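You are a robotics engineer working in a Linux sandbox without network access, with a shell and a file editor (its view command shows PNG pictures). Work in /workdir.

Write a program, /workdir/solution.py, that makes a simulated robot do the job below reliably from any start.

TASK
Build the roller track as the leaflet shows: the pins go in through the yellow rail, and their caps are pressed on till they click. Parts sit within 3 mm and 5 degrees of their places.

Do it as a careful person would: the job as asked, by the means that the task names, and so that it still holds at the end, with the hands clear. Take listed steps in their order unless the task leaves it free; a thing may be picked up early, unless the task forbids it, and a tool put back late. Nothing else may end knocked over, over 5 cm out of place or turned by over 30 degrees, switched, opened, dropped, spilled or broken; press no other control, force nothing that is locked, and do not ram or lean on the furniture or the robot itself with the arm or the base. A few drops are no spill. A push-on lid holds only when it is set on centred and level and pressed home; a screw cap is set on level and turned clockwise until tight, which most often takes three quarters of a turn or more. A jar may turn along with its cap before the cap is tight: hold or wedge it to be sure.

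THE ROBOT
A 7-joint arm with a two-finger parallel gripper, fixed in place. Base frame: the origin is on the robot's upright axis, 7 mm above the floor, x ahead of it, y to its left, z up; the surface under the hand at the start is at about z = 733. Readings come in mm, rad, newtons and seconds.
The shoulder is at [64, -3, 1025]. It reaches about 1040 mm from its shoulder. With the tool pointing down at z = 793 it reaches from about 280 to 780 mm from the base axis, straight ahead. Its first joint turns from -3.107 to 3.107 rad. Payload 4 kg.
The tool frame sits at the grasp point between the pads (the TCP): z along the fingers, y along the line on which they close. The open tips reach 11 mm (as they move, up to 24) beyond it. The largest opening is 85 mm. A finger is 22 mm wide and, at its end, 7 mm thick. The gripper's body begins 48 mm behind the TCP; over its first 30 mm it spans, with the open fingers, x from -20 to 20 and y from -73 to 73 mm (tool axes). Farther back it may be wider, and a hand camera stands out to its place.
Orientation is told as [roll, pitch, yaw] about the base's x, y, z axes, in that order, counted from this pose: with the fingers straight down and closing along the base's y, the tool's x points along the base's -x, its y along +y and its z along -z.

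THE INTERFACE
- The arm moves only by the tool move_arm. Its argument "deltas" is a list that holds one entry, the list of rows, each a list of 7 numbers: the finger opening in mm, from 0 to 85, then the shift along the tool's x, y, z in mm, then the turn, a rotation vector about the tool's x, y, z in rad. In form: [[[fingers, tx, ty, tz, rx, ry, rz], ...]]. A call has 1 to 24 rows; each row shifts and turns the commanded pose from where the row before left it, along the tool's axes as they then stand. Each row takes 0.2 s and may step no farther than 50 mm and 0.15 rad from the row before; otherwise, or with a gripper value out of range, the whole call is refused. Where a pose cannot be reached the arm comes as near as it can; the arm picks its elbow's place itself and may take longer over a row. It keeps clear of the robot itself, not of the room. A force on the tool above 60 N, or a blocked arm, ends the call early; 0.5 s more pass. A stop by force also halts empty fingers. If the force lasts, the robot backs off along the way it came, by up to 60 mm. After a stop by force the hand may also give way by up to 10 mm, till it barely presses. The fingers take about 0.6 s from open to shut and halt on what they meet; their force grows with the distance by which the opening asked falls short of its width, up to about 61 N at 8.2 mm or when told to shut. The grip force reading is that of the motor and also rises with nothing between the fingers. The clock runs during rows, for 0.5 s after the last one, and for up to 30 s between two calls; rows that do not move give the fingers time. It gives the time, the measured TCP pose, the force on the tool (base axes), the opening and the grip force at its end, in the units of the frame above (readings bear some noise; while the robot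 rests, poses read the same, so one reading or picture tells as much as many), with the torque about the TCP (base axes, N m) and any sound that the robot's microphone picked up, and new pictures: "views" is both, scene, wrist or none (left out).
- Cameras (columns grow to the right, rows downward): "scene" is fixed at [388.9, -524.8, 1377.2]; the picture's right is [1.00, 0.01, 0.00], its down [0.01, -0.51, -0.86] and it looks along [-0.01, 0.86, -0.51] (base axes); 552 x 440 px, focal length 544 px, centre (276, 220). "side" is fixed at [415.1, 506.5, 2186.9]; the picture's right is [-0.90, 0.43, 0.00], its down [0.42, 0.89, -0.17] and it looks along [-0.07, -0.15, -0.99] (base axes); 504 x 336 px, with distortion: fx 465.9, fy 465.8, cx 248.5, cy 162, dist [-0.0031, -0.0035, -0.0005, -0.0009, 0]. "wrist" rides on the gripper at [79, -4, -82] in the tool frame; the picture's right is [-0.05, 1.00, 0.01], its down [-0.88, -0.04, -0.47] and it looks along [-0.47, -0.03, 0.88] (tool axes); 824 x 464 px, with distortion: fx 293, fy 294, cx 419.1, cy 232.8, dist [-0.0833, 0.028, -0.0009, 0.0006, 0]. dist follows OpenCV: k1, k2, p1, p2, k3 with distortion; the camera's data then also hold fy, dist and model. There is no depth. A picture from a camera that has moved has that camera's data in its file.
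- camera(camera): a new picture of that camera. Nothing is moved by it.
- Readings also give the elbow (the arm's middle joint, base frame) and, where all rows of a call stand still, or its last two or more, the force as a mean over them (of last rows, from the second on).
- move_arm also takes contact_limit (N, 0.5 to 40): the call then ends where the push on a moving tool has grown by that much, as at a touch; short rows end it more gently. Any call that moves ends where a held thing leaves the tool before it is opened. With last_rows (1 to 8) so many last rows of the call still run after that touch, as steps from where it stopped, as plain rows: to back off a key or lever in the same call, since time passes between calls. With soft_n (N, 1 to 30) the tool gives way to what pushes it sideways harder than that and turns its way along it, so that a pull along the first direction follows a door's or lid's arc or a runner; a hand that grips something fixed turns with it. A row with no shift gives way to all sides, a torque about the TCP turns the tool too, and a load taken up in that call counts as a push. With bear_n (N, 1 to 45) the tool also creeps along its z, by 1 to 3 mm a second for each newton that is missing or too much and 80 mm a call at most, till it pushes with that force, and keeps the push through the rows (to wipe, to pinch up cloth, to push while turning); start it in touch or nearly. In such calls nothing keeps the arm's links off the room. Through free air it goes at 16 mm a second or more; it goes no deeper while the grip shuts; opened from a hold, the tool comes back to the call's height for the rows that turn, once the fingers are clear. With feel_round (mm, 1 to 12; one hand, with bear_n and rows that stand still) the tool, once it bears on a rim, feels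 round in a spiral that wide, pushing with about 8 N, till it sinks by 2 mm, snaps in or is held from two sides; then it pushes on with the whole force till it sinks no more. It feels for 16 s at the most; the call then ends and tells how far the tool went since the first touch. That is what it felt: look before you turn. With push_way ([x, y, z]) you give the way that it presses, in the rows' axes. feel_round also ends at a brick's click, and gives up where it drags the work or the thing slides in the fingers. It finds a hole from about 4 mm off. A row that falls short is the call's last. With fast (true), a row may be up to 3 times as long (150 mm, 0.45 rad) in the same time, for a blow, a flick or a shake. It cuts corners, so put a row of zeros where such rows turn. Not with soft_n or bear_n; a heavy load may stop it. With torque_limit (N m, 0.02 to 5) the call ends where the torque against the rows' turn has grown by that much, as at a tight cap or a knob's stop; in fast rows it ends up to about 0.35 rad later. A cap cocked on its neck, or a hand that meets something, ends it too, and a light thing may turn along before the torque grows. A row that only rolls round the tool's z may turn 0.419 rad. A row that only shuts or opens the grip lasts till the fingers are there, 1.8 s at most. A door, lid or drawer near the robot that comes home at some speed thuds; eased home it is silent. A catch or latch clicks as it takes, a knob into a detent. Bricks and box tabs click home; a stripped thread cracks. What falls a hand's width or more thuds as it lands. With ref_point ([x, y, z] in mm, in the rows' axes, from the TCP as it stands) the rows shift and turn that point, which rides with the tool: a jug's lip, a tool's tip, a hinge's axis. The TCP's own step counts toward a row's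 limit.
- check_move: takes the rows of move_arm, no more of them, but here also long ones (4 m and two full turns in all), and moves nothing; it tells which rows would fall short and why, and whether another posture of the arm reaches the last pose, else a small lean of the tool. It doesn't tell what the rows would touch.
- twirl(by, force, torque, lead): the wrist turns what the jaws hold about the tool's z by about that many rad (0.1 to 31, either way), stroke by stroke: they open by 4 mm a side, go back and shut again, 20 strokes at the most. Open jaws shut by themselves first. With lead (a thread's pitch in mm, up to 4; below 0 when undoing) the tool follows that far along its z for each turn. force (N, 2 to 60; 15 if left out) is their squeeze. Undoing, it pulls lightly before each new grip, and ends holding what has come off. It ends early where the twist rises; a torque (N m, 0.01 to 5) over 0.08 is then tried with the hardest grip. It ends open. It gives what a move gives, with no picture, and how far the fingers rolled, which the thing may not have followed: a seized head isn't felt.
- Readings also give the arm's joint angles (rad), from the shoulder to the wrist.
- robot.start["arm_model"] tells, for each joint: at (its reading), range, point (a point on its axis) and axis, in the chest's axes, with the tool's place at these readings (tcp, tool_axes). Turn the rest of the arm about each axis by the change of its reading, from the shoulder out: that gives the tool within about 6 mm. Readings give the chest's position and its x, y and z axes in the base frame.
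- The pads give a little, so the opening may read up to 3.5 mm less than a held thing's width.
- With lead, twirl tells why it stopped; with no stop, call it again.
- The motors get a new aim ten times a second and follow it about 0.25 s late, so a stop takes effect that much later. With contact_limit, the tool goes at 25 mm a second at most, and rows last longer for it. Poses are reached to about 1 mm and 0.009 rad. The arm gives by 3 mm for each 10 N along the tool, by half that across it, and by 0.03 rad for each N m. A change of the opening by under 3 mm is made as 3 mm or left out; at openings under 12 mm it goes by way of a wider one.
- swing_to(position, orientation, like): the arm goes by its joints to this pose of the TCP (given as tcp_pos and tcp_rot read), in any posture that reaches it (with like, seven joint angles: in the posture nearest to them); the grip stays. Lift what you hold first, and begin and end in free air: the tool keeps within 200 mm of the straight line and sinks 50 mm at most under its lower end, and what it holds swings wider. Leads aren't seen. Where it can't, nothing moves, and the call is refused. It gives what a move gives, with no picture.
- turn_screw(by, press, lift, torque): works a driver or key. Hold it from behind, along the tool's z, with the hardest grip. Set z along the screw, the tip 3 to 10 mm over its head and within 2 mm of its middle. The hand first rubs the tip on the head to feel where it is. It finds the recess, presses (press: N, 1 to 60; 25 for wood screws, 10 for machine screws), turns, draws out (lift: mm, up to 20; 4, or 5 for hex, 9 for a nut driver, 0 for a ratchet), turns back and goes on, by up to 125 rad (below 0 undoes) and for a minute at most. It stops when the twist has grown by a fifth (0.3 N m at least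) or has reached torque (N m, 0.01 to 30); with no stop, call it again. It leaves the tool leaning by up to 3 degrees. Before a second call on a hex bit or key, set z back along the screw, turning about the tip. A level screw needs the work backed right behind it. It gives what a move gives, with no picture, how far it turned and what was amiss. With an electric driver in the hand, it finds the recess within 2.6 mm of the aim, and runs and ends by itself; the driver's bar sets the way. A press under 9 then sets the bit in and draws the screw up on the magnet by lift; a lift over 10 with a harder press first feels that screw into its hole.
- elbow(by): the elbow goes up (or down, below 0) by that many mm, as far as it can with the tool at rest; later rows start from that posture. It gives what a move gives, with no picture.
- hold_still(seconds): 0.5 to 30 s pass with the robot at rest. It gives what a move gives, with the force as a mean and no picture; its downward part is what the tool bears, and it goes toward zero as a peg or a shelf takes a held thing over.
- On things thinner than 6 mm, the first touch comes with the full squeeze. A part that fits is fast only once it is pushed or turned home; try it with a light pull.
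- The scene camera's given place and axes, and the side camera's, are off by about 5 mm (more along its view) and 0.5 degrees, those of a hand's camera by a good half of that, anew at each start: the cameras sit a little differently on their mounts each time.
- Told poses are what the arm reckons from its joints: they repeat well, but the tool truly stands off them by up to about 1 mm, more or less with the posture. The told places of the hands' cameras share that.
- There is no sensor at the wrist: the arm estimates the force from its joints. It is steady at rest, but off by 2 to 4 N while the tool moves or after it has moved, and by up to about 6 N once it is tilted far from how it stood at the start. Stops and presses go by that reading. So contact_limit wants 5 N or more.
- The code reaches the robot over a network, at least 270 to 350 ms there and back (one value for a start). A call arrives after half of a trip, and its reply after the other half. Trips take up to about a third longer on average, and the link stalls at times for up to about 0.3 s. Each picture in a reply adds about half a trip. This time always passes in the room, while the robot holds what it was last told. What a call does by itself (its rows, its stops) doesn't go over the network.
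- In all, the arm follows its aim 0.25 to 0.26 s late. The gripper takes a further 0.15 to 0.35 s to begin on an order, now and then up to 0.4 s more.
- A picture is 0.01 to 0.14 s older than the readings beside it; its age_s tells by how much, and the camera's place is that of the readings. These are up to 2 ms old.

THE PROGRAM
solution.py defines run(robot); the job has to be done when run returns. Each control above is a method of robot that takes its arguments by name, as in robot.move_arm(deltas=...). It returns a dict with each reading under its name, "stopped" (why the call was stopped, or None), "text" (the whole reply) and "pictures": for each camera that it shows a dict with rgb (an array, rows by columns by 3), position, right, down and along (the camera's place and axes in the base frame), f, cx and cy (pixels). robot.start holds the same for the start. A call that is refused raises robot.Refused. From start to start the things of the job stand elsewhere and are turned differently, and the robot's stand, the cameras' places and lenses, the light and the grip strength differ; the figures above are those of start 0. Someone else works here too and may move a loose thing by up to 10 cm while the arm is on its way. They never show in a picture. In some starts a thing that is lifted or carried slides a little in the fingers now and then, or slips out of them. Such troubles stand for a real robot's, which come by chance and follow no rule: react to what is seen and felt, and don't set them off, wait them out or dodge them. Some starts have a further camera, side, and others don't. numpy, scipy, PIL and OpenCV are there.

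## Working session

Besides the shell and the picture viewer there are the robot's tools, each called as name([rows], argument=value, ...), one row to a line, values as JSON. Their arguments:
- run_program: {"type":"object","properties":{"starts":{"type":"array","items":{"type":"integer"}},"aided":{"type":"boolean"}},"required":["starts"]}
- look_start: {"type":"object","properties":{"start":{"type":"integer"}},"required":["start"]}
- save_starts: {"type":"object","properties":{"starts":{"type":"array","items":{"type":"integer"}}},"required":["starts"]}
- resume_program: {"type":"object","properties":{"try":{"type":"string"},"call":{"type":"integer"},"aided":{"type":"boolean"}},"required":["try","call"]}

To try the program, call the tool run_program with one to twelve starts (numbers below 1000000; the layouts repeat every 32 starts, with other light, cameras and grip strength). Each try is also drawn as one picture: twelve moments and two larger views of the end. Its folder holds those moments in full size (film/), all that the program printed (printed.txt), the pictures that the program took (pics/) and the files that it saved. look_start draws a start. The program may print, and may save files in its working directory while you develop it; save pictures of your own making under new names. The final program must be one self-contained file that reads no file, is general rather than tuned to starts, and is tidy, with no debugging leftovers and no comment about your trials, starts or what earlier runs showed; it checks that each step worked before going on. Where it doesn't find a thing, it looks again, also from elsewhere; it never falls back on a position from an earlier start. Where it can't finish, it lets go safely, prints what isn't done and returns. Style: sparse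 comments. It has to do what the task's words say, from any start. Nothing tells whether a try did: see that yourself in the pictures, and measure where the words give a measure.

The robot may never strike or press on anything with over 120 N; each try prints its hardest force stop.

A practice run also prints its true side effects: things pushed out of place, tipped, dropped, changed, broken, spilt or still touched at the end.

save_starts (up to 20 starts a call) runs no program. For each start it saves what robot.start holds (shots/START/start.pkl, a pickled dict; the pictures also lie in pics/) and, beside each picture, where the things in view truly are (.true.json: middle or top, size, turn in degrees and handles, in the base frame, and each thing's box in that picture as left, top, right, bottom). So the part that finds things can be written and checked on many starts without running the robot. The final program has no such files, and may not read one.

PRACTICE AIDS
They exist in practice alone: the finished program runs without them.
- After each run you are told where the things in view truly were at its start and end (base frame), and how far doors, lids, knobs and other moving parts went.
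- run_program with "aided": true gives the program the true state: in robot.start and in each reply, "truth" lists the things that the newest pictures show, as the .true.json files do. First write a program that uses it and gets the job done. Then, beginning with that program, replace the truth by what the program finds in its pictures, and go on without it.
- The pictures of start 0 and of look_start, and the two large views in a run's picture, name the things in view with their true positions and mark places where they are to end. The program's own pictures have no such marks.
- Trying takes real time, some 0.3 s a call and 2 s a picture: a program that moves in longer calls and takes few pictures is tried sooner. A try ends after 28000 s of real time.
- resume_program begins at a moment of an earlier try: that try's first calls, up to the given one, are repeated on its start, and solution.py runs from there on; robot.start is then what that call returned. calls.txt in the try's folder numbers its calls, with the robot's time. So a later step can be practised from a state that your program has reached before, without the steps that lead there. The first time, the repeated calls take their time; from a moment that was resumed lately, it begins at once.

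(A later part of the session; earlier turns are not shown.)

```bash
cd /workdir && cat src/c_parts.py src/c_tall.py src/d_arm.py
```

```text
# ---------------------------------------------------------------- the parts

class Kind:
    """A turned part. Its profile (place on the axis, radius) ends at the end that leads when it is fitted."""

    def __init__(self, name, profile, creases, rest, home):
        self.name, self.rest, self.home = name, rest, home
        self.profile = np.array(profile, float)
        self.half, self.radius = self.profile.max(0)
        normals = unit(np.diff(self.profile, axis=0))[:, ::-1] * [-1, 1]
        self.rings = np.array([(s, r, a, *normals[i - 1], *normals[i], i in creases)
                               for i, (s, r) in enumerate(self.profile) if r > 0
                               for a in np.linspace(0, 2 * np.pi, int(2.4 * r), endpoint=False)]).T
        self.solids = [(s0, s1, r) for (s0, r), (s1, r1) in zip(self.profile, self.profile[1:]) if r == r1 and s1 > s0]
        self.sides = np.array([(s, r) for s0, s1, r in self.solids
                               for s in np.linspace(s0 + 1.5, s1 - 1.5, int(2 * np.sqrt(s1 - s0)))]).T

    def model(self, part, view, full):
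        """A part's edge points; in full also their tangents and which of them show."""
        eye = (view.eye - part.middle) / part.scale
        toward = unit(eye - (eye @ part.axis) * part.axis)
        axes = np.array([part.axis, toward, np.cross(part.axis, toward)])
        eye = axes @ eye
        grazing = np.arccos(np.minimum(self.sides[1] / max(eye[1], 1e-6), 1))
        s, r = np.hstack([self.rings[:2], self.sides, self.sides])
        a = np.r_[self.rings[2], grazing, -grazing]
        local = np.c_[s, r * np.cos(a), r * np.sin(a)]
        points = part.middle + part.scale * local @ axes
        if not full:
            return points
        rays, n = unit(eye - local), self.rings.shape[1]
        outward = rays[:n, 1] * np.cos(a[:n]) + rays[:n, 2] * np.sin(a[:n])
        one, other = (self.rings[k] * rays[:n, 0] + self.rings[k + 1] * outward for k in (3, 5))
        crease = (self.rings[7] > 0) & (np.minimum(one, other) > 0.15)
        shown = np.r_[(one * other < 0) | crease, grazing > 0, grazing > 0]
        for distance in (0.7, 2, 4, 7, 11, 16):
            ahead = local + distance * rays
            for s0, s1, radius in self.solids:
                shown &= ~((ahead[:, 0] > s0) & (ahead[:, 0] < s1) & (np.hypot(*ahead[:, 1:].T) < radius - 0.01))
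        tangents = np.c_[0 * a, -np.sin(a), np.cos(a)]
        tangents[n:] = 1, 0, 0
        shown[:n] &= np.abs((tangents * rays).sum(1))[:n] < 0.92
        return points, tangents @ axes, shown


ROLLER = Kind("roller", [(-40, 0), (-40, 11), (-39, 12), (-30, 12), (-30, 16), (-29, 17), (29, 17), (30, 16),
                         (30, 12), (39, 12), (40, 11), (40, 0)], creases=(3, 8), rest=36, home=0)
PIN = Kind("pin", [(-60, 0), (-60, 10.3), (-59.3, 11), (-44, 11), (-44, 7), (56, 7), (60, 4.5), (60, 0)],
           creases=(), rest=29, home=-2)
CAP = Kind("cap", [(-8, 0), (-8, 9.5), (-6.5, 11), (7.6, 11), (8, 10.6), (8, 7.9), (-4, 7.9), (-4, 0)],
           creases=(5,), rest=35, home=54.4)


class Part:
    def __init__(self, kind, middle, axis, scale, support=0.0):
        self.kind, self.middle, self.axis, self.scale, self.support = kind, middle, axis, scale, support
        self.yaw, self.slope = heading(axis), np.arctan2(axis[2], np.hypot(*axis[:2]))

    def at(self, along):
        return self.middle + along * self.scale * self.axis

    def flipped(self):
        return Part(self.kind, self.middle, -self.axis, self.scale, self.support)

    def moved(self, shift, rotvec=(0, 0, 0), pivot=0):
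        """After a shift, and a turn about a place on its axis."""
        axis = turn(rotvec) @ self.axis
        return Part(self.kind, self.at(pivot) + shift - pivot * self.scale * axis, axis, self.scale)

    def fitted(self, views, frame, slack=(2, 2, 2, 0.04, 0.02), searches=1, pivot=0, ways=None):
        """Fitted to the views by shifts ahead, aside and up, and by turns in heading and slope."""
        ways = turn(-self.yaw * UP) if ways is None else ways

        def changed(change):
            return self.moved(change[:3] @ ways, change[3] * ways[2] + change[4] * ways[1], pivot)

        def model(change, view, full):
            if not full:
                return self.kind.model(changed(change), view, False)
            points, tangents, shown = self.kind.model(changed(change), view, True)
            return points, tangents, shown & ~frame.hides(points, view.eye)

        change, support = fit_edges(model, views, np.zeros(5), slack, searches)
        part = changed(change)
        part.support = support
        return part

    def has_its_colour(self, views):
        spine = np.linspace(self.at(-0.6 * self.kind.half), self.at(0.6 * self.kind.half), 9)
        rgb = np.vstack([view.colour(view.project(spine)) for view in views])
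        return np.median(greyness(rgb)) > 0.3 if self.kind is PIN else np.median(redness(rgb)) > 0.17

    def distance(self, points):
        along = (points - self.middle) @ self.axis
        out = np.linalg.norm(np.cross(points - self.middle, self.axis), axis=-1)
        return np.min([np.maximum(out - r, np.maximum(s0 - along, along - s1))
                       for s0, s1, r in self.scale * np.array(self.kind.solids)], axis=0)


def hollowness(cap, view):
    """A closed end is evenly shaded; a mouth is not, and is darker than the rim all round it."""
    side, (a, b) = level(cap.yaw + np.pi / 2), np.mgrid[-14:15, -14:15]
    rgb = view.colour(view.project(cap.at(CAP.half) + cap.scale * np.dstack([a, b]) @ [side, np.cross(cap.axis, side)]))
    core = np.hypot(a, b) < 6.5
    light, plane = np.log(rgb[core, 0] + 15), np.c_[a[core], b[core], np.ones(core.sum())]
    uneven = np.std(light - plane @ np.linalg.pinv(plane) @ light)
    red = cv2.blur(np.maximum(rgb[..., 0] - 0.7 * rgb[..., 1], 0) + 5, (3, 3))
    rim = np.min([np.rot90(np.maximum.accumulate(np.rot90(red, k)), -k) for k in range(4)], axis=0)
    return uneven + min(np.percentile(1 - (red / rim)[core], 85), 0.02)


def mouth_forward(cap, views, frame):
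    """The cap with its axis toward its mouth."""
    facing = np.array([unit(view.eye - cap.middle) @ cap.axis * view.sees(view.project(cap.middle), 20)
                       for view in views])
    if facing.max() < -facing.min():
        cap, facing = cap.flipped(), -facing
    as_mouth = cap.fitted(views, frame)
    votes = [hollowness(as_mouth, view) for view, share in zip(views, facing) if share >= 0.65 * facing.max()]
    return as_mouth if np.median(votes) > 0.068 else cap.flipped().fitted(views, frame)


def redness(rgb):
    return (rgb[..., 0] - rgb[..., 1]) / (rgb[..., 0] + rgb[..., 1] + 15)


def greyness(rgb):
    return np.clip(2 - 5 * np.ptp(rgb, axis=-1) / (rgb.max(-1) + 10), 0, 1)


def cap_scores(rgb, cell):
    red = redness(rgb)
    beside = [sweep(red, yaw, cell, [(20, 0, 6, 14, 1)]) for yaw in rad(np.arange(0, 360, 45))]
    yield 0.0, sweep(red, 0, cell, [(0, 0, 13, 13, 1)]) - np.sort(beside, axis=0)[-2]


def roller_scores(rgb, cell):
    red, light = redness(rgb), np.log(rgb[..., 0] + 20)
    for yaw in rad(np.arange(0, 180, 10)):
        body = sweep(red, yaw, cell, [(0, 0, 52, 26, 1)] + [(0, v, 52, 7, -0.3) for v in (-25, 25)]
                     + [(u, 0, 7, 26, -0.2) for u in (-38, 38)])
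        hubs = sweep(light, yaw, cell, [(0, 0, 44, 16, 1)] + [(u, 0, 8, 16, -0.5) for u in (-34, 34)])
        yield yaw, body * np.clip(2 * hubs, 0, 1)


def pin_scores(rgb, cell):
    """Bright steel shows as grey stripes that run along the pin and end with it."""
    light = cv2.GaussianBlur(np.log(rgb[..., 2] + 20), (0, 0), 1.2 / cell)
    dy, dx = np.gradient(light, cell)
    grey = greyness(rgb)
    for yaw in rad(np.arange(0, 180, 5)):
        slope = sweep(dy * np.cos(yaw) - dx * np.sin(yaw), yaw, cell, [(0, 0, 24, 2, 1)])
        rising, falling = (sweep(np.maximum(sign * slope, 0), yaw, cell, [(0, -3 * sign, 2, 8, 1)]) for sign in (1, -1))
        stripe = np.sqrt(np.maximum(np.minimum(rising, falling), 0)) * grey
        yield yaw, sweep(stripe, yaw, cell, [(0, 0, 105, 5, 1)] + [(u, 0, 20, 5, -0.35) for u in (-72, 72)])


SCORES = {ROLLER: roller_scores, PIN: pin_scores, CAP: cap_scores}


def spot(kind, view, frame, near=None):
    """Guesses (score, middle, heading) for parts of this kind, best first."""
    height, cell = frame.table + kind.rest * frame.scale, 2.0
    above = view.eye[2] - height
    middle, half = (view.eye, 1.3 * above + 60) if near is None else (near, 130)
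    rgb, seen, places = view.plan(height, middle, half, cell)
    if not seen.any():
        return []
    rgb[~seen] = np.median(rgb[seen], axis=0)
    best, best_yaw = np.zeros(seen.shape), np.zeros(seen.shape)
    for yaw, score in SCORES[kind](rgb, cell):
        best_yaw[score > best] = yaw
        best = np.maximum(best, score)
    best *= ndimage.binary_erosion(seen, iterations=3) & (np.linalg.norm(places - view.eye, axis=2) < 1.7 * above)
    peaks = np.argwhere((best == ndimage.maximum_filter(best, 13)) & (best > 0.13))
    return sorted(((best[i, j], places[i, j], best_yaw[i, j]) for i, j in peaks), key=lambda guess: -guess[0])


def identify(kind, guess, views, frame):
    """The part that best explains a guess from the first view: on its rest, else wherever it may have fallen."""
    _, middle, yaw = guess
    eye = views[0].eye
    yaws = yaw + rad({ROLLER: [0], PIN: [0, 180], CAP: [0, 45, 90, 135]}[kind])

    def trials(heights, ways):
        return [Part(kind, eye + (middle - eye) * (frame.table + height * frame.scale - eye[2]) / (middle - eye)[2],
                     sloping(*way), frame.scale) for height in heights for way in ways]

    def best_of(parts, slope_slack, so_far=()):
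        slack = 5, 5, 4, 3 / kind.half, slope_slack
        return max([*so_far] + [part.fitted(views, frame, slack, 2) for part in parts], key=lambda part: part.support)

    best = best_of(trials((kind.rest, kind.rest - 8), [(way, 0) for way in yaws]), 0.025)
    if best.support < 0.68:
        ways = [(way, slope) for way in yaws for slope in (0, 0.3, -0.3)]
        if kind is CAP:
            ways += [(0, np.pi / 2), (0, -np.pi / 2)]
        best = best_of(trials((11, 23, 36, 50, 65), ways), 0.12, [best])
        shifts = np.array([-0.6, -0.3, 0, 0.3, 0.6]) * kind.half
        best = best_of([part.moved(shift * part.axis) for part in (best, best.flipped()) for shift in shifts],
                       0.06, [best])
    return best


def with_tip_seen(pin, view, pivot, side):
    """A held pin, tipped till its end lies where its steel gives way to the yellow of the rail behind it."""
    pins = [pin.moved(0, droop * side, pivot) for droop in rad(np.arange(26, -12, -0.2))]
    ends = [tipped.at(56) + 7 * pin.scale * np.cross(tipped.axis, side) for tipped in pins]
    yellow = rail_colours(view.colour(view.project([ends])))[0, :, 0]
    rise = ndimage.gaussian_filter1d(yellow, 4, order=1) * (1 - np.cumsum(yellow) / 50)
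    return pins[rise.argmax()] if rise.max() > 0.05 else pin


def find_in_hand(before, view, frame):
    """A held part as it sits now. It may have slid up or down between the fingers, or turned there."""
    kind, views = before.kind, [view]
    pivot = (view.tcp + 18 * view.tool[:, 2] - before.middle) @ before.axis / before.scale
    side = unit(np.cross(before.axis, view.tool[:, 2]))
    ways = np.array([before.axis, side, np.cross(before.axis, side)])
    slack = (0.4, 0.7, 3, 0.03, 0.05) if kind is PIN else (0.4, 0.7, 3, 0.01, 0.15)

    def settled(part):
        parts = [with_tip_seen(part, view, pivot, side), part] if kind is PIN else [part]
        parts = [part.fitted(views, frame, (0.5, 0.5, 0.3, 0.01, 0.02), 0, pivot, ways) for part in parts]
        return parts[0] if parts[0].support > parts[-1].support - 0.1 else parts[-1]

    def best_of(parts, so_far, margin):
        part = max((settled(part.fitted(views, frame, slack, 2, pivot, ways)) for part in parts),
                   key=lambda part: part.support * part.has_its_colour(views))
        return part if part.support > so_far.support * so_far.has_its_colour(views) + margin else so_far

    best = best_of([before], settled(before), 0.06)
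    if best.support < 0.6:
        angles = {CAP: range(-90, 90, 20), PIN: (0, 15, 30), ROLLER: (-25, 0, 25)}[kind]
        best = best_of([before.moved(-lift * view.tool[:, 2], angle * side, pivot)
                        for lift in range(0, 60, 7) for angle in rad(angles)], best, 0.12)
    return best


# ---------------------------------------------------------------- the leaflet

def triangulate(views):
    """Places of the marks that two of the views have in common."""
    sift = cv2.SIFT_create(900)
    marks = [sift.detectAndCompute(view.rgb.mean(2).astype(np.uint8), view.free) for view in views]
    marks = [(view, view.rays([key.pt for key in keys]), codes)
             for view, (keys, codes) in zip(views, marks) if len(keys) > 1]
    points = [np.zeros((0, 3))]
    for (a, rays_a, codes_a), (b, rays_b, codes_b) in combinations(marks, 2):
        pairs = [(m.queryIdx, m.trainIdx) for m, n in cv2.BFMatcher().knnMatch(codes_a, codes_b, 2)
                 if m.distance < 0.85 * n.distance]
        if pairs:
            p, q, base = rays_a[np.array(pairs)[:, 0]], rays_b[np.array(pairs)[:, 1]], b.eye - a.eye
            normal = np.cross(p, q)
            spread = (normal ** 2).sum(1) + 1e-9
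            depth = (np.cross(base, q) * normal).sum(1) / spread
            sound = (spread > 0.03) & (depth > 60) & (np.abs(unit(normal) @ base) < 1.5)
            points.append((a.eye + p * depth[:, None])[sound])
    return np.vstack(points)


class Leaflet:
    """The leaning sheet and the room behind it, found as a plane of print that rises over the table."""

    def __init__(self, views, frame):
        points = triangulate(views)
        points = points[(points[:, 2] > frame.table + 15) & (np.linalg.norm(points - frame.middle, axis=1) < 650)]
        tall = points[points[:, 2] > frame.table + 65]
        self.found, self.normals, self.limits = False, np.array([UP]), np.array([frame.table - 100])
        if len(tall) < 20:
            return
        a, b, c = tall[np.random.default_rng(0).integers(len(tall), size=(3, 400))]
        normals = unit(np.cross(b - a, c - a))
        votes = (np.abs(tall @ normals.T - (normals * a).sum(1)) < 3).sum(0) * (np.hypot(*normals[:, :2].T) > 0.5)
        if votes.max() < 15:
            return
        sheet = points[np.abs((points - a[votes.argmax()]) @ normals[votes.argmax()]) < 3]
        front = np.linalg.eigh(np.cov(sheet.T))[1][:, 0]
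        front *= np.sign((frame.middle - sheet.mean(0)) @ front)
        side = unit(np.cross(UP, front))
        left, right = np.percentile(sheet @ side, [0.3, 99.7])
        self.found, self.normals = True, np.array([front, side, -side, UP])
        self.limits = np.array([np.mean(sheet @ front), right + 30, 30 - left, frame.table + 300])

    def distance(self, points):
        return (points @ self.normals.T - self.limits).max(-1)

    def hides(self, point, eye):
        return self.distance(np.linspace(point, eye, 30)).min() < 4


# ---------------------------------------------------------------- the arm

class Setback(Exception):
    """A step did not work out and may be tried again."""


class Dropped(Setback):
    """The part has left the fingers."""


HAND_HULL = np.array([(x, side * y, z) for side in (-1, 1) for x, y, z in [
    (11, 32, 24), (-11, 32, 24), (20, 73, -55), (-20, 73, -55), (85, 20, -75), (110, 20, -95),
    (82, 48, -140), (-58, 20, -85), (35, 35, -220), (-35, 35, -220)]], float)


def hand(yaw, lean=0.0, roll=0.0):
    """Tool axes with the camera looking toward yaw; lean tips the fingers that way, roll turns about it."""
    return Rotation.from_euler("ZXY", [yaw, roll, -lean]).as_matrix() @ FINGERS_DOWN


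class Arm:
    UPPER_ARM, FOREARM, WRIST_TO_TCP = 421.0, 314.0, 310.0

    def __init__(self, robot):
        self.robot, self.last = robot, robot.start
        self.mount, self.clicked, self.loaded = np.zeros(6), False, False
        self.opening = min(85.0, self.last["gripper_width"])
        self.shoulder = np.array(self.last["chest position"]) + np.r_[self.last["arm_model"]["point"][0][:2], 0]
        self.aim, self.aim_axes = self.tcp, self.axes

    @property
    def tcp(self):
        return np.array(self.last["tcp_pos"], float)

    @property
    def axes(self):
        return axes_of(self.last["tcp_rot"])

    @property
    def width(self):
        return self.last["gripper_width"]

    def follow(self, poses, step=45.0, rest=0, **options):
        """Moves through (place, axes) poses. Returns why it ended early, or None."""
        rows, first_axes = [], self.aim_axes
        for place, axes in poses:
            shift, twist = place - self.aim, Rotation.from_matrix(self.aim_axes.T @ axes).as_rotvec()
            count = int(max(np.linalg.norm(shift) / step, np.linalg.norm(twist) / 0.145)) + 1
            for _ in range(count):
                rows.append([self.opening, *(shift @ self.aim_axes / count), *(twist / count)])
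                self.aim_axes = self.aim_axes @ turn(twist / count)
            self.aim = np.array(place, float)
        rows = np.array(rows + [[self.opening] + [0] * 6] * rest, float).tolist()
        views = options.pop("views", None)
        while rows:
            chunk, rows = rows[:24], rows[24:]
            pictures = {"views": views} if views and not rows else {}
            self.last = self.robot.move_arm(deltas=[chunk], **options, **pictures)
            for sound in re.findall("snap|click|pop", str(self.last.get("heard"))):
                self.clicked = sound != "pop"
            ended = self.last["stopped"] or next((key for key in self.last if key.startswith("out of reach")), None)
            if ended:
                straight = "row's line" in ended and np.allclose(first_axes, self.aim_axes, atol=1e-3)
                self.anchor(1, 0 if straight else 1)
            if self.loaded and (self.width < self.opening + 2.5 or "left the tool" in str(ended)):
                self.loaded = False
                self.anchor(1, 1)
                raise Dropped("the part slipped out of the fingers")
            if ended:
                return ended
        return None

    def anchor(self, place_share, axes_share):
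        """Draws the reckoned aim toward the measured pose."""
        self.aim = self.aim + place_share * (self.tcp - self.aim)
        self.aim_axes = self.aim_axes @ turn(axes_share * Rotation.from_matrix(self.aim_axes.T @ self.axes).as_rotvec())

    def go(self, place, axes=None, **options):
        """A move that has to arrive."""
        ended = self.follow([(place, self.aim_axes if axes is None else axes)], **options)
        if ended:
            raise Setback(ended)

    def jaws(self, opening):
        self.opening = float(opening)
        self.follow([], rest=3)

    def look(self):
        if "wrist" not in (self.last.get("pictures") or {}):
            self.follow([], rest=1, views="wrist")
        return View(self.last, "wrist", self.mount)

    def settle(self, place, axes, point=np.zeros(3)):
        """Goes through free air and corrects the aim till a point of the tool truly is where this pose puts it."""
        for share in (0.8, 0.6, 0.5, 0):
            self.go(place, axes, step=12, rest=1, contact_limit=15)
            miss = self.tcp - place + (self.axes - axes) @ point
            self.aim = self.aim + share * miss
            if np.linalg.norm(miss) < 0.6:
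                return

    def spare_reach(self, place, axes):
        """About how many millimetres are left before the elbow or the wrist comes to its end."""
        wrist = place - self.WRIST_TO_TCP * axes[:, 2] - self.shoulder
        span = np.linalg.norm(wrist)
        cosine = (span ** 2 + self.FOREARM ** 2 - self.UPPER_ARM ** 2) / (2 * span * self.FOREARM)
        droop = np.arccos(np.clip(cosine, -1, 1))
        bend = angle_between(turn(droop * unit(np.cross(UP, wrist))) @ wrist, axes[:, 2])
        return min(self.UPPER_ARM + self.FOREARM - 17 - span, span - 260, 200 * (1.95 - bend))

    def within_reach(self, place, axes):
        """The place, drawn toward the robot as far as it has to be."""
        while self.spare_reach(place, axes) < 0 and np.hypot(*(place - self.shoulder)[:2]) > 300:
            place = place - 5 * level(heading(place - self.shoulder))
        return place

    def polar(self, place, axes, near=-np.pi):
        """A pose as radius, bearing, height, the wrist's twist (taken nearest to `near`) and the tool's tilt."""
        out = place - self.shoulder
        bearing = heading(out)
        tilt = unit(np.cross(-UP, axes[:, 2])) * angle_between(-UP, axes[:, 2])
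        twist = heading(-(turn(-tilt) @ axes)[:, 0]) - bearing
        return np.r_[np.hypot(*out[:2]), bearing, place[2], near + (twist - near + np.pi) % (2 * np.pi) - np.pi,
                     turn(-bearing * UP) @ tilt]

    def from_polar(self, q):
        place = (self.shoulder + q[0] * level(q[1])) * [1, 1, 0] + q[2] * UP
        return place, turn(turn(q[1] * UP) @ q[4:]) @ hand(q[1] + q[3])

    def route(self, place, axes, radius):
        """Poses from here to there that swing and twist no farther out than the radius."""
        start = self.polar(self.aim, self.aim_axes, self.last["joint angles"][6] - np.pi)
        corners = np.array([start, start, self.polar(place, axes), self.polar(place, axes)])
        corners[1:3, 0] = np.minimum(corners[1:3, 0], radius)
        poses = []
        for a, b in zip(corners, corners[1:]):
            change = b - a
            span = np.linalg.norm(change[:3] * [1, max(a[0], b[0]), 1]) / 43
            count = int(np.ceil(max(span, np.linalg.norm([change[1] + change[3], *change[4:]]) / 0.135)))
            poses += [self.from_polar(a + change * (k + 1) / count) for k in range(count)]
        return poses or [(place, axes)]

    def raise_elbow(self):
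        if abs(self.last["joint angles"][2]) > 0.9:
            self.last = self.robot.elbow(by=300)

    def take_posture(self, bearing):
        """Brings the hand high and near, with the elbow up and the wrist in the middle of its range."""
        radius, here, height, twist = self.polar(self.aim, self.aim_axes)[:4]
        upright = np.r_[np.clip(radius, 380, 620), here, max(height, TOLD_TABLE + 250), twist, 0, 0, 0]
        self.follow([(np.r_[self.aim[:2], max(height, TOLD_TABLE + 115)], self.aim_axes)])
        self.follow([self.from_polar(upright)])
        for radius in (400, 340, 460):
            place, axes = self.from_polar(np.r_[radius, bearing, TOLD_TABLE + 330, -np.pi / 2, 0, 0, 0])
            try:
                self.last = self.robot.swing_to(position=place.tolist(), orientation=rpy_of(axes).tolist(),
                                                like=[float(bearing), 0.25, 0, 1.5, 0, 1.4, 1.57])
            except self.robot.Refused:
                continue
            self.anchor(1, 1)
            return
```

```bash
cd /workdir && sed -n 1,380p src/e_job.py
```

```text
# ---------------------------------------------------------------- the job

ROLLS = rad(sorted(range(-36, 37, 3), key=abs))
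SEATS = (3, 2, 1, 0)


class BadGrip(Setback):
    """The part has to be put down and taken anew."""


class Stuck(Exception):
    """The job cannot go on."""


def finger_points(opening):
    """Points on the ends of the fingers, in the tool frame."""
    tip = tip_reach(opening)
    sections = (11, 0, 0), (11, 4, 0), (11, 7.5, 0), (8, 13, 3), (11, 13, 12), (11, 15, 25), (11, 16, 38), (14, 32, 42)
    return np.array([(x * width, side * (opening / 2 + y), tip - back)
                     for side in (-1, 1) for x in np.linspace(-1, 1, 5) for width, y, back in sections])


def roomiest(plans, room):
    """The first plan with room enough, or else the one that lacks least."""
    tried = []
    for plan in plans:
        tried.append((room(plan), plan))
        if tried[-1][0] >= 0:
            break
    return max(tried, key=lambda entry: entry[0])[1]


class Job:
    def __init__(self, robot):
        self.robot, self.arm = robot, Arm(robot)
        self.frame = self.leaflet = self.overview = None
        self.measured = self.inspected = False
        self.cramped = True
        self.grip = self.source = self.fallen = None
        self.tries_left = 0
        self.guesses, self.neighbours, self.failed_grasps = {}, [], []
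        self.done = {ROLLER: set(), PIN: set(), CAP: set()}
        self.beds = {ROLLER: [], PIN: [], CAP: []}
        self.shifted_pins = set()

    # ------------------------------------------------------------ getting about

    def room(self, poses):
        """Millimetres to spare at these poses: in reach, and to the leaflet, the frame and the table."""
        spare, tallest = [], self.frame.table + (47 if len(self.done[ROLLER]) == 4 else 55)
        for place, axes in poses:
            hull = place + HAND_HULL @ axes.T
            body = hull[HAND_HULL[:, 2] < 0]
            if self.arm.loaded:
                hull = np.vstack([hull, self.held(place, axes).at(self.grip[0].half + 10)])
            spare += [self.arm.spare_reach(place, axes), self.leaflet.distance(hull).min() - 10,
                      self.frame.distance(body).min() - 8, body[:, 2].min() - tallest]
        return min(spare)

    def rise(self):
        arm, height = self.arm, self.frame.table + 108
        if arm.aim[2] < height - 4:
            arm.go(arm.within_reach(np.r_[arm.aim[:2], height], arm.aim_axes), step=25)

    def travel(self, place, axes):
        """Goes over everything that lies on the table, then down to the pose."""
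        arm = self.arm
        self.rise()
        over = arm.within_reach(np.r_[place[:2], max(place[2], self.frame.table + 108)], axes)
        route = roomiest((arm.route(over, axes, radius) for radius in range(860, 360, -30)), self.room)
        ended = arm.follow(route, step=25 if arm.loaded else 45)
        if ended:
            raise Setback(ended)
        arm.raise_elbow()
        arm.anchor(0.8, 0.3)
        guard = {"contact_limit": 15} if place[2] < over[2] - 5 else {}
        arm.go(place, axes, step=20, rest=1, views="wrist", **guard)

    def view_from(self, along, across, up, facing, lean=0):
        frame, arm = self.frame, self.arm
        axes = hand(frame.yaw + rad(facing), rad(lean))
        self.travel(arm.within_reach(frame.middle + np.array([along, across, up]) @ frame.axes, axes), axes)
        return arm.look()

    # ------------------------------------------------------------ finding things

    def frame_guesses(self):
        start, arm = self.robot.start, self.arm
        for camera in ("scene", "wrist", "side"):
            if camera in start["pictures"]:
                yield from spot_frames(View(start, camera))
        for bearing in rad([0, 45, 90, 135, 90, 45, 0, -45, -90, -135]):
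            arm.take_posture(bearing)
            yield from spot_frames(arm.look())
            yield from spot_frames(View({**arm.last, **self.robot.camera(camera="scene")}, "scene"))

    def find_frame(self):
        """Measures the frame from all round, and with it how the hand camera truly sits."""
        arm = self.arm
        arm.opening = 85
        for guess in self.frame_guesses():
            self.frame, self.leaflet = guess, Leaflet([], guess)
            views = [self.view_from(0, 30, 160, -90)]
            sighted = sight_frame(views[0], guess.middle)
            if not sighted:
                continue
            self.frame = sighted
            views += [self.view_from(*station) for station in (
                (0, 65, 65, -90), (0, 65, 62, -90, 25), (-50, 0, 90, 180, -10),
                (0, -30, 120, 90), (0, -65, 65, 90), (0, -65, 62, 90, 25))]
            frame, mount, support = measure_frame(views, sighted)
            note("frame", np.r_[frame.x, mount], support)
            if support > 0.65:
                self.frame, arm.mount, self.measured = frame, mount, True
                return
        raise Stuck("the frame cannot be found")

    def survey(self, along=0):
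        self.arm.opening = 85
        stations = [(along, v, 210, 90 if v < 0 else -90, -5) for v in (-330, -200, -70, 70, 200, 330)]
        if self.frame.local(self.arm.tcp)[1] > 0:
            stations.reverse()
        self.overview, self.guesses = [self.view_from(*station) for station in stations], {}
        leaflet = Leaflet(self.overview, self.frame)
        if leaflet.found:
            self.leaflet = leaflet

    def at_home(self, kind, index, frame=None):
        frame = frame or self.frame
        axis = -frame.across if kind is CAP else frame.across
        return Part(kind, frame.seat(index, kind.home) - 0.5 * UP, axis, frame.scale)

    def fitted_parts(self, *kinds):
        return [self.at_home(kind, index) for kind in kinds or self.done for index in self.done[kind]]

    def seen_at_home(self, kind, index, views):
        home = self.at_home(kind, index)
        part = home.fitted(views, self.frame, (1.5, 0.7, 0, 0.01, 0), 0)
        note("home", kind.name, index, self.frame.axes @ (part.middle - home.middle), part.support)
        return (part.support > 0.35 and np.linalg.norm(part.middle - home.middle) < 3
                and (kind is PIN or part.has_its_colour(views)))

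    def seat_of(self, part):
        """The seat in whose hole this pin is caught or on whose pin this cap sits, if any."""
        across = {PIN: 1 - Frame.HALF_WIDTH, CAP: PIN.home + PIN.half - 2}.get(part.kind)
        return next((index for index in SEATS if across and part.distance(self.frame.seat(index, across)) < 0), None)

    def inspect(self):
        """Looks at the track from both sides and strikes off what is not in its place."""
        self.arm.opening = 85
        yellow, blue = self.view_from(0, -25, 85, 90), self.view_from(0, 25, 85, -90)
        caught = self.seat_of(self.fallen) if self.fallen else None
        for index in SEATS:
            if index in self.done[CAP] and not self.seen_at_home(CAP, index, [blue]):
                self.done[CAP].remove(index)
            if index in self.done[PIN] - self.done[CAP] and not self.seen_at_home(PIN, index, [yellow, blue]):
                self.shifted_pins.add(index)
            if self.seen_at_home(ROLLER, index, [yellow, blue]):
                self.done[ROLLER].add(index)
            elif index not in self.done[PIN] and index != caught:
                self.done[ROLLER].discard(index)
        self.inspected = True

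    def spot_loose(self, kind, views, near=None):
        """Guesses for loose parts; the leaflet's pictures and the fitted parts are left out."""
        guesses, red_parts = [], [] if kind is PIN else self.fitted_parts(ROLLER, CAP)
        for guess, view in sorted(((guess, view) for view in views for guess in spot(kind, view, self.frame, near)),
                                  key=lambda entry: -entry[0][0]):
            sight = guess[1] + np.arange(0, 40, 3)[:, None] * unit(view.eye - guess[1])
            taken = red_parts + [Part(kind, middle, level(yaw), self.frame.scale) for _, middle, yaw in guesses]
            if not self.leaflet.hides(guess[1], view.eye) and all(part.distance(sight).min() > 3 for part in taken):
                guesses.append(guess)
        return guesses

    def guess_from_overview(self, kind):
        """As many likely places as parts are wanted, nearest first, and two less likely ones."""
        shoulder, wanted = self.arm.shoulder, 4 - len(self.done[kind])
        guesses = [guess for guess in self.spot_loose(kind, self.overview) if np.linalg.norm(guess[1] - shoulder) < 950]
        likely = sorted(guesses[:wanted], key=lambda guess: np.linalg.norm(guess[1] - shoulder))
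        if kind is PIN and len(likely) > 2:
            # A pin that lies apart from the row is off its rest and may roll away, so it comes first.
            gaps = [sorted(np.linalg.norm(guess[1] - other[1]) for other in likely)[1] for guess in likely]
            if max(gaps) > 1.2 * np.median(gaps):
                likely.insert(0, likely.pop(np.argmax(gaps)))
        if kind is CAP and len(likely) > 1:
            crosswise = heading(likely[0][1] - likely[-1][1]) + np.pi / 2
            likely = [(score, middle, crosswise) for score, middle, _ in likely]
        if self.fallen and self.fallen.kind is kind:
            place = np.r_[self.fallen.middle[:2], self.frame.table + kind.rest]
            likely = [(1, place, self.fallen.yaw)] + sorted(likely, key=lambda guess: np.linalg.norm(guess[1] - place))
        note("guesses", kind.name, [(round(g[0], 2), g[1][:2]) for g in likely + guesses[wanted:wanted + 2]])
        return likely + guesses[wanted:wanted + 2]

    def look_over(self, kind, guess):
        """Views of a place, from nearly above and from both sides, and the loose parts that they show."""
        arm, (_, middle, yaw) = self.arm, guess
        stations = ([(30, 0, 135), (-20, 55, 105), (-20, -55, 105)] if kind is PIN else
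                    [(55, 0, 100), (5, 50, 78), (5, -50, 78)])

        def poses(way, roll, spread):
            axes, lowest = hand(way, 0, roll), self.frame.table + 108 + 25 * abs(np.sin(roll))
            places = [middle + ahead * level(way) + spread * aside * level(way + np.pi / 2) - back * axes[:, 2]
                      for ahead, aside, back in stations]
            return [(place - axes[:, 2] * max(lowest - place[2], 0) / np.cos(roll), axes) for place in places]

        ways = sorted((yaw, yaw + np.pi), key=lambda way: level(way) @ arm.aim_axes[:, 0])
        if self.frame.distance(middle) < 40:
            ways.sort(key=lambda way: level(way) @ self.frame.across * self.frame.local(middle)[1])
        arm.opening, views = 80, []
        for place, axes in roomiest((poses(way, roll, spread) for spread in (1, 0.7) for roll in ROLLS for way in ways),
                                    self.room):
            self.travel(arm.within_reach(place, axes), axes)
            views.append(arm.look())
        guesses = sorted(self.spot_loose(kind, views[:1], middle)[:5], key=lambda g: np.linalg.norm(g[1] - middle))
        parts = []
        for guess in guesses[:3] + [guess]:
            if all(other.distance(guess[1]) > 3 for other in parts):
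                part = identify(kind, guess, views, self.frame)
                note("   id", round(guess[0], 2), part, part.has_its_colour(views)) if part.support < 0.62 else None
                if (part.support > 0.48 and part.has_its_colour(views) and self.leaflet.distance(part.middle) > 8
                        and part.middle[2] > self.frame.table + 0.5 * kind.radius
                        and all(other.distance(part.middle) > 0 for other in parts + self.fitted_parts(kind))):
                    parts.append(part)
        note("seen", kind.name, middle, parts)
        return views, parts

    def find(self, kind):
        """A loose part that can be taken, and the views of it. Where the known places fail, it surveys anew."""
        for along in (None, 0, -90, 60):
            if along is not None:
                self.survey(along)
            if kind not in self.guesses:
                self.guesses[kind] = self.guess_from_overview(kind)
            guesses, put_off = self.guesses[kind], 0
            while guesses:
                guess = guesses.pop(0)
                views, parts = self.look_over(kind, guess)
                if not parts:
                    continue
                part, *self.neighbours = sorted(parts, key=lambda part: np.linalg.norm(part.middle - guess[1]))
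                guesses[:] = [other for other in guesses if part.distance(other[1]) > 8]
                off_centre = np.hypot(*(part.middle - guess[1])[:2]) > 35
                if self.is_stray_pin(part) and not self.beds[PIN]:
                    self.beds[PIN] = self.rests_beside(part)
                spare = self.grasp_room(roomiest(self.grasps(part), self.grasp_room))
                awkward = spare < 0 and self.neighbours or self.is_stray_pin(part) and not self.beds[PIN]
                if put_off < 3 and (off_centre or awkward and guesses):
                    put_off += 1
                    guesses.insert(0 if off_centre else len(self.neighbours) or 1, (1, part.middle, part.yaw))
                elif spare > -12:
                    return part, views
        raise Stuck(f"no loose {kind.name} can be found within reach")

    # ------------------------------------------------------------ holding things

    def held(self, place=None, axes=None):
        """The part in the fingers, with the tool at this pose or where it is now."""
        kind, middle, axis = self.grip
        if place is None:
            place, axes = self.arm.tcp, self.arm.axes
        return Part(kind, place + axes @ middle, axes @ axis, self.frame.scale)

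    def keep_grip(self, part):
        self.grip = part.kind, (part.middle - self.arm.tcp) @ self.arm.axes, part.axis @ self.arm.axes

    def pose_for(self, middle, axis, up):
        """The tool's pose that gives the held part this place and axis, with the hand toward `up`."""
        _, offset, own_axis = self.grip
        bases = []
        for ahead, over in ((axis, up), (own_axis, -UP)):
            side = unit(np.cross(over, ahead))
            bases.append(np.array([ahead, side, np.cross(ahead, side)]))
        axes = bases[0].T @ bases[1]
        return middle - axes @ offset, axes

    def on_rest(self, part):
        return abs(part.middle[2] - self.frame.table - part.kind.rest * part.scale) < 4 and abs(part.slope) < 0.1

    def is_stray_pin(self, part):
        return part.kind is PIN and not self.on_rest(part) and self.seat_of(part) is None

    def rests_beside(self, pin):
        """The empty rest that this pin has fallen from, if its neighbours in the row tell of one."""
        row = [other for other in self.neighbours if self.on_rest(other)]
        if not row:
            return []
        side, ahead = np.cross(UP, row[0].axis), row[0].axis
        rest = row[0].moved(side * np.copysign(52 * pin.scale, (pin.middle - row[0].middle) @ side)
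                            + ahead * np.median([(other.middle - row[0].middle) @ ahead for other in row]))
        return [rest] if all(other.distance(rest.middle) > 17 for other in self.neighbours) else []

    def grasps(self, part):
        """Ways to take a part as (place, axes, its width there), plainest first. A pin is fitted by its head;
        one that is off its rest is first taken by the shaft, to be laid on a rest."""
        kind, width, failures = part.kind, 2 * part.kind.radius * part.scale, len(self.failed_grasps)
        along, usual_lean, deepest, free_depth, firm_depth = {
            ROLLER: ((0, 15, -15)[failures % 3], 0, 11, 22, 0), PIN: (-56, rad(20), 7, 17, 5.5),
            CAP: (-6.7, 0, 8, 22, 0)}[kind]
        shaft_place = (0, -10, 12)[(failures + self.is_stray_pin(part)) % 3]
        if kind is PIN and shaft_place and self.beds[PIN] and self.seat_of(part) is None:
            along, usual_lean, firm_depth, width = shaft_place, 0, 0, 14 * part.scale
        if not self.on_rest(part):
            free_depth = width / 2 - 1.5
        ways = [(end.yaw, end.slope + usual_lean + extra, 2 * abs(extra))
                for end in ([part] if kind is PIN else [part, part.flipped()])
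                for extra in rad([0, -6, 6, -12, 12, -20, 20, -30, 30, -40])]
        if kind is CAP and abs(part.slope) > 1.1:
            along, free_depth = 6 * np.sign(part.slope), 14.5 * part.scale
            ways = [(self.frame.yaw + way, lean, -2 * abs(lean + 0.1))
                    for way in rad(np.arange(0, 360, 30)) for lean in rad([-48, -43, -38, -30, -20, 36, 31, 26, 18, 8])]
        choices = []
        for (way, lean, cost), roll in product(ways, ROLLS):
            corner = 11 * abs(np.sin(lean))
            depth = min(deepest, free_depth - corner - (width / 2 + 13) * abs(np.sin(roll)))
            if kind is CAP and self.on_rest(part):
                depth = min(depth, 3.8 - corner)
            if depth > 1.3:
                cost += abs(roll) + 0.25 * max(firm_depth - depth, 0) + 0.05 * level(way) @ self.arm.aim_axes[:, 0]
                choices.append((cost, way, lean, roll, depth))
        for _, way, lean, roll, depth in sorted(choices):
            axes = turn(roll * part.axis) @ hand(way, lean)
            yield part.at(along) - (tip_reach(width) - depth) * axes[:, 2], axes, width

    def hover(self, place, axes):
        """The pose from which the fingers go straight to a grasp, with their tips above the track."""
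        return place - max(50, (self.frame.table + 68 - place[2]) / -axes[2, 2] + 24) * axes[:, 2], axes

    def grasp_room(self, grasp):
        place, axes, width = grasp
        over = self.hover(place, axes)
        fingers = np.vstack([stop + finger_points(width + 8) @ axes.T for stop in np.linspace(place, over[0], 6)])
        gaps = [self.frame.rail_distance(fingers)]
        gaps += [part.distance(fingers) for part in self.neighbours + self.fitted_parts()]
        spare = min(self.room([(place, axes), over]), np.min(gaps) - 1, 0)
        failures = sum(np.linalg.norm(place - old_place) < 6 and abs((axes * old_axes).sum(0)).min() > 0.99
                       for old_place, old_axes in self.failed_grasps)
        return spare - 3 * failures

    def pick(self, kind):
        arm = self.arm
        part, views = self.find(kind)
        self.guesses[kind].insert(0, (1, part.middle, part.yaw))
        if kind is CAP:
            part = mouth_forward(part, views, self.frame)
        place, axes, width = roomiest(self.grasps(part), self.grasp_room)
        arm.opening = width + 24
        self.travel(*self.hover(place, axes))
        views.append(arm.look())
        in_all = mouth_forward(part, views, self.frame) if kind is CAP else part.fitted(views, self.frame)
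        part = in_all.fitted(views[-1:], self.frame, (0.5, 0.5, 0, 0, 0), 0)
        note("pick", kind.name, in_all, part.support)
        if part.support < max(0.25, 0.5 * in_all.support):
            raise Setback(f"the {kind.name} is no longer where it was")
        place, axes, width = roomiest(self.grasps(part), self.grasp_room)
        note("grasp", np.degrees(Rotation.from_matrix(axes @ FINGERS_DOWN).as_euler("ZXY")), self.grasp_room((place, axes, width)))
        over, arm.opening = self.hover(place, axes), width + 8
        if angle_between(axes[:, 0], arm.aim_axes[:, 0]) > 0.5:
            self.travel(*over)
        try:
            self.close_on(part, place, axes, width)
        except Setback:
            self.failed_grasps.append((place, axes))
            arm.jaws(width + 8)
            arm.follow([over], step=15)
            raise
        self.guesses[kind].pop(0)
        self.source, self.fallen = part, None
        if self.on_rest(part) and kind is not CAP:
            self.beds[kind].insert(0, part)
            if kind is PIN:
                self.beds[CAP].append(Part(CAP, part.at(5) - 6 * UP, np.cross(UP, part.axis), part.scale))
        if self.seat_of(part) is None:
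            arm.go(arm.aim - 12 * axes[:, 2] if abs(part.slope) > 0.1 else arm.aim + 12 * UP, step=6)
            arm.go(*over, step=20)
        elif kind is CAP:
            self.shifted_pins.add(self.seat_of(part))
            across = self.frame.across
            arm.follow([self.pose_for(part.middle + out * across, -across, -axes[:, 2]) for out in (0, 20)], step=3)
```

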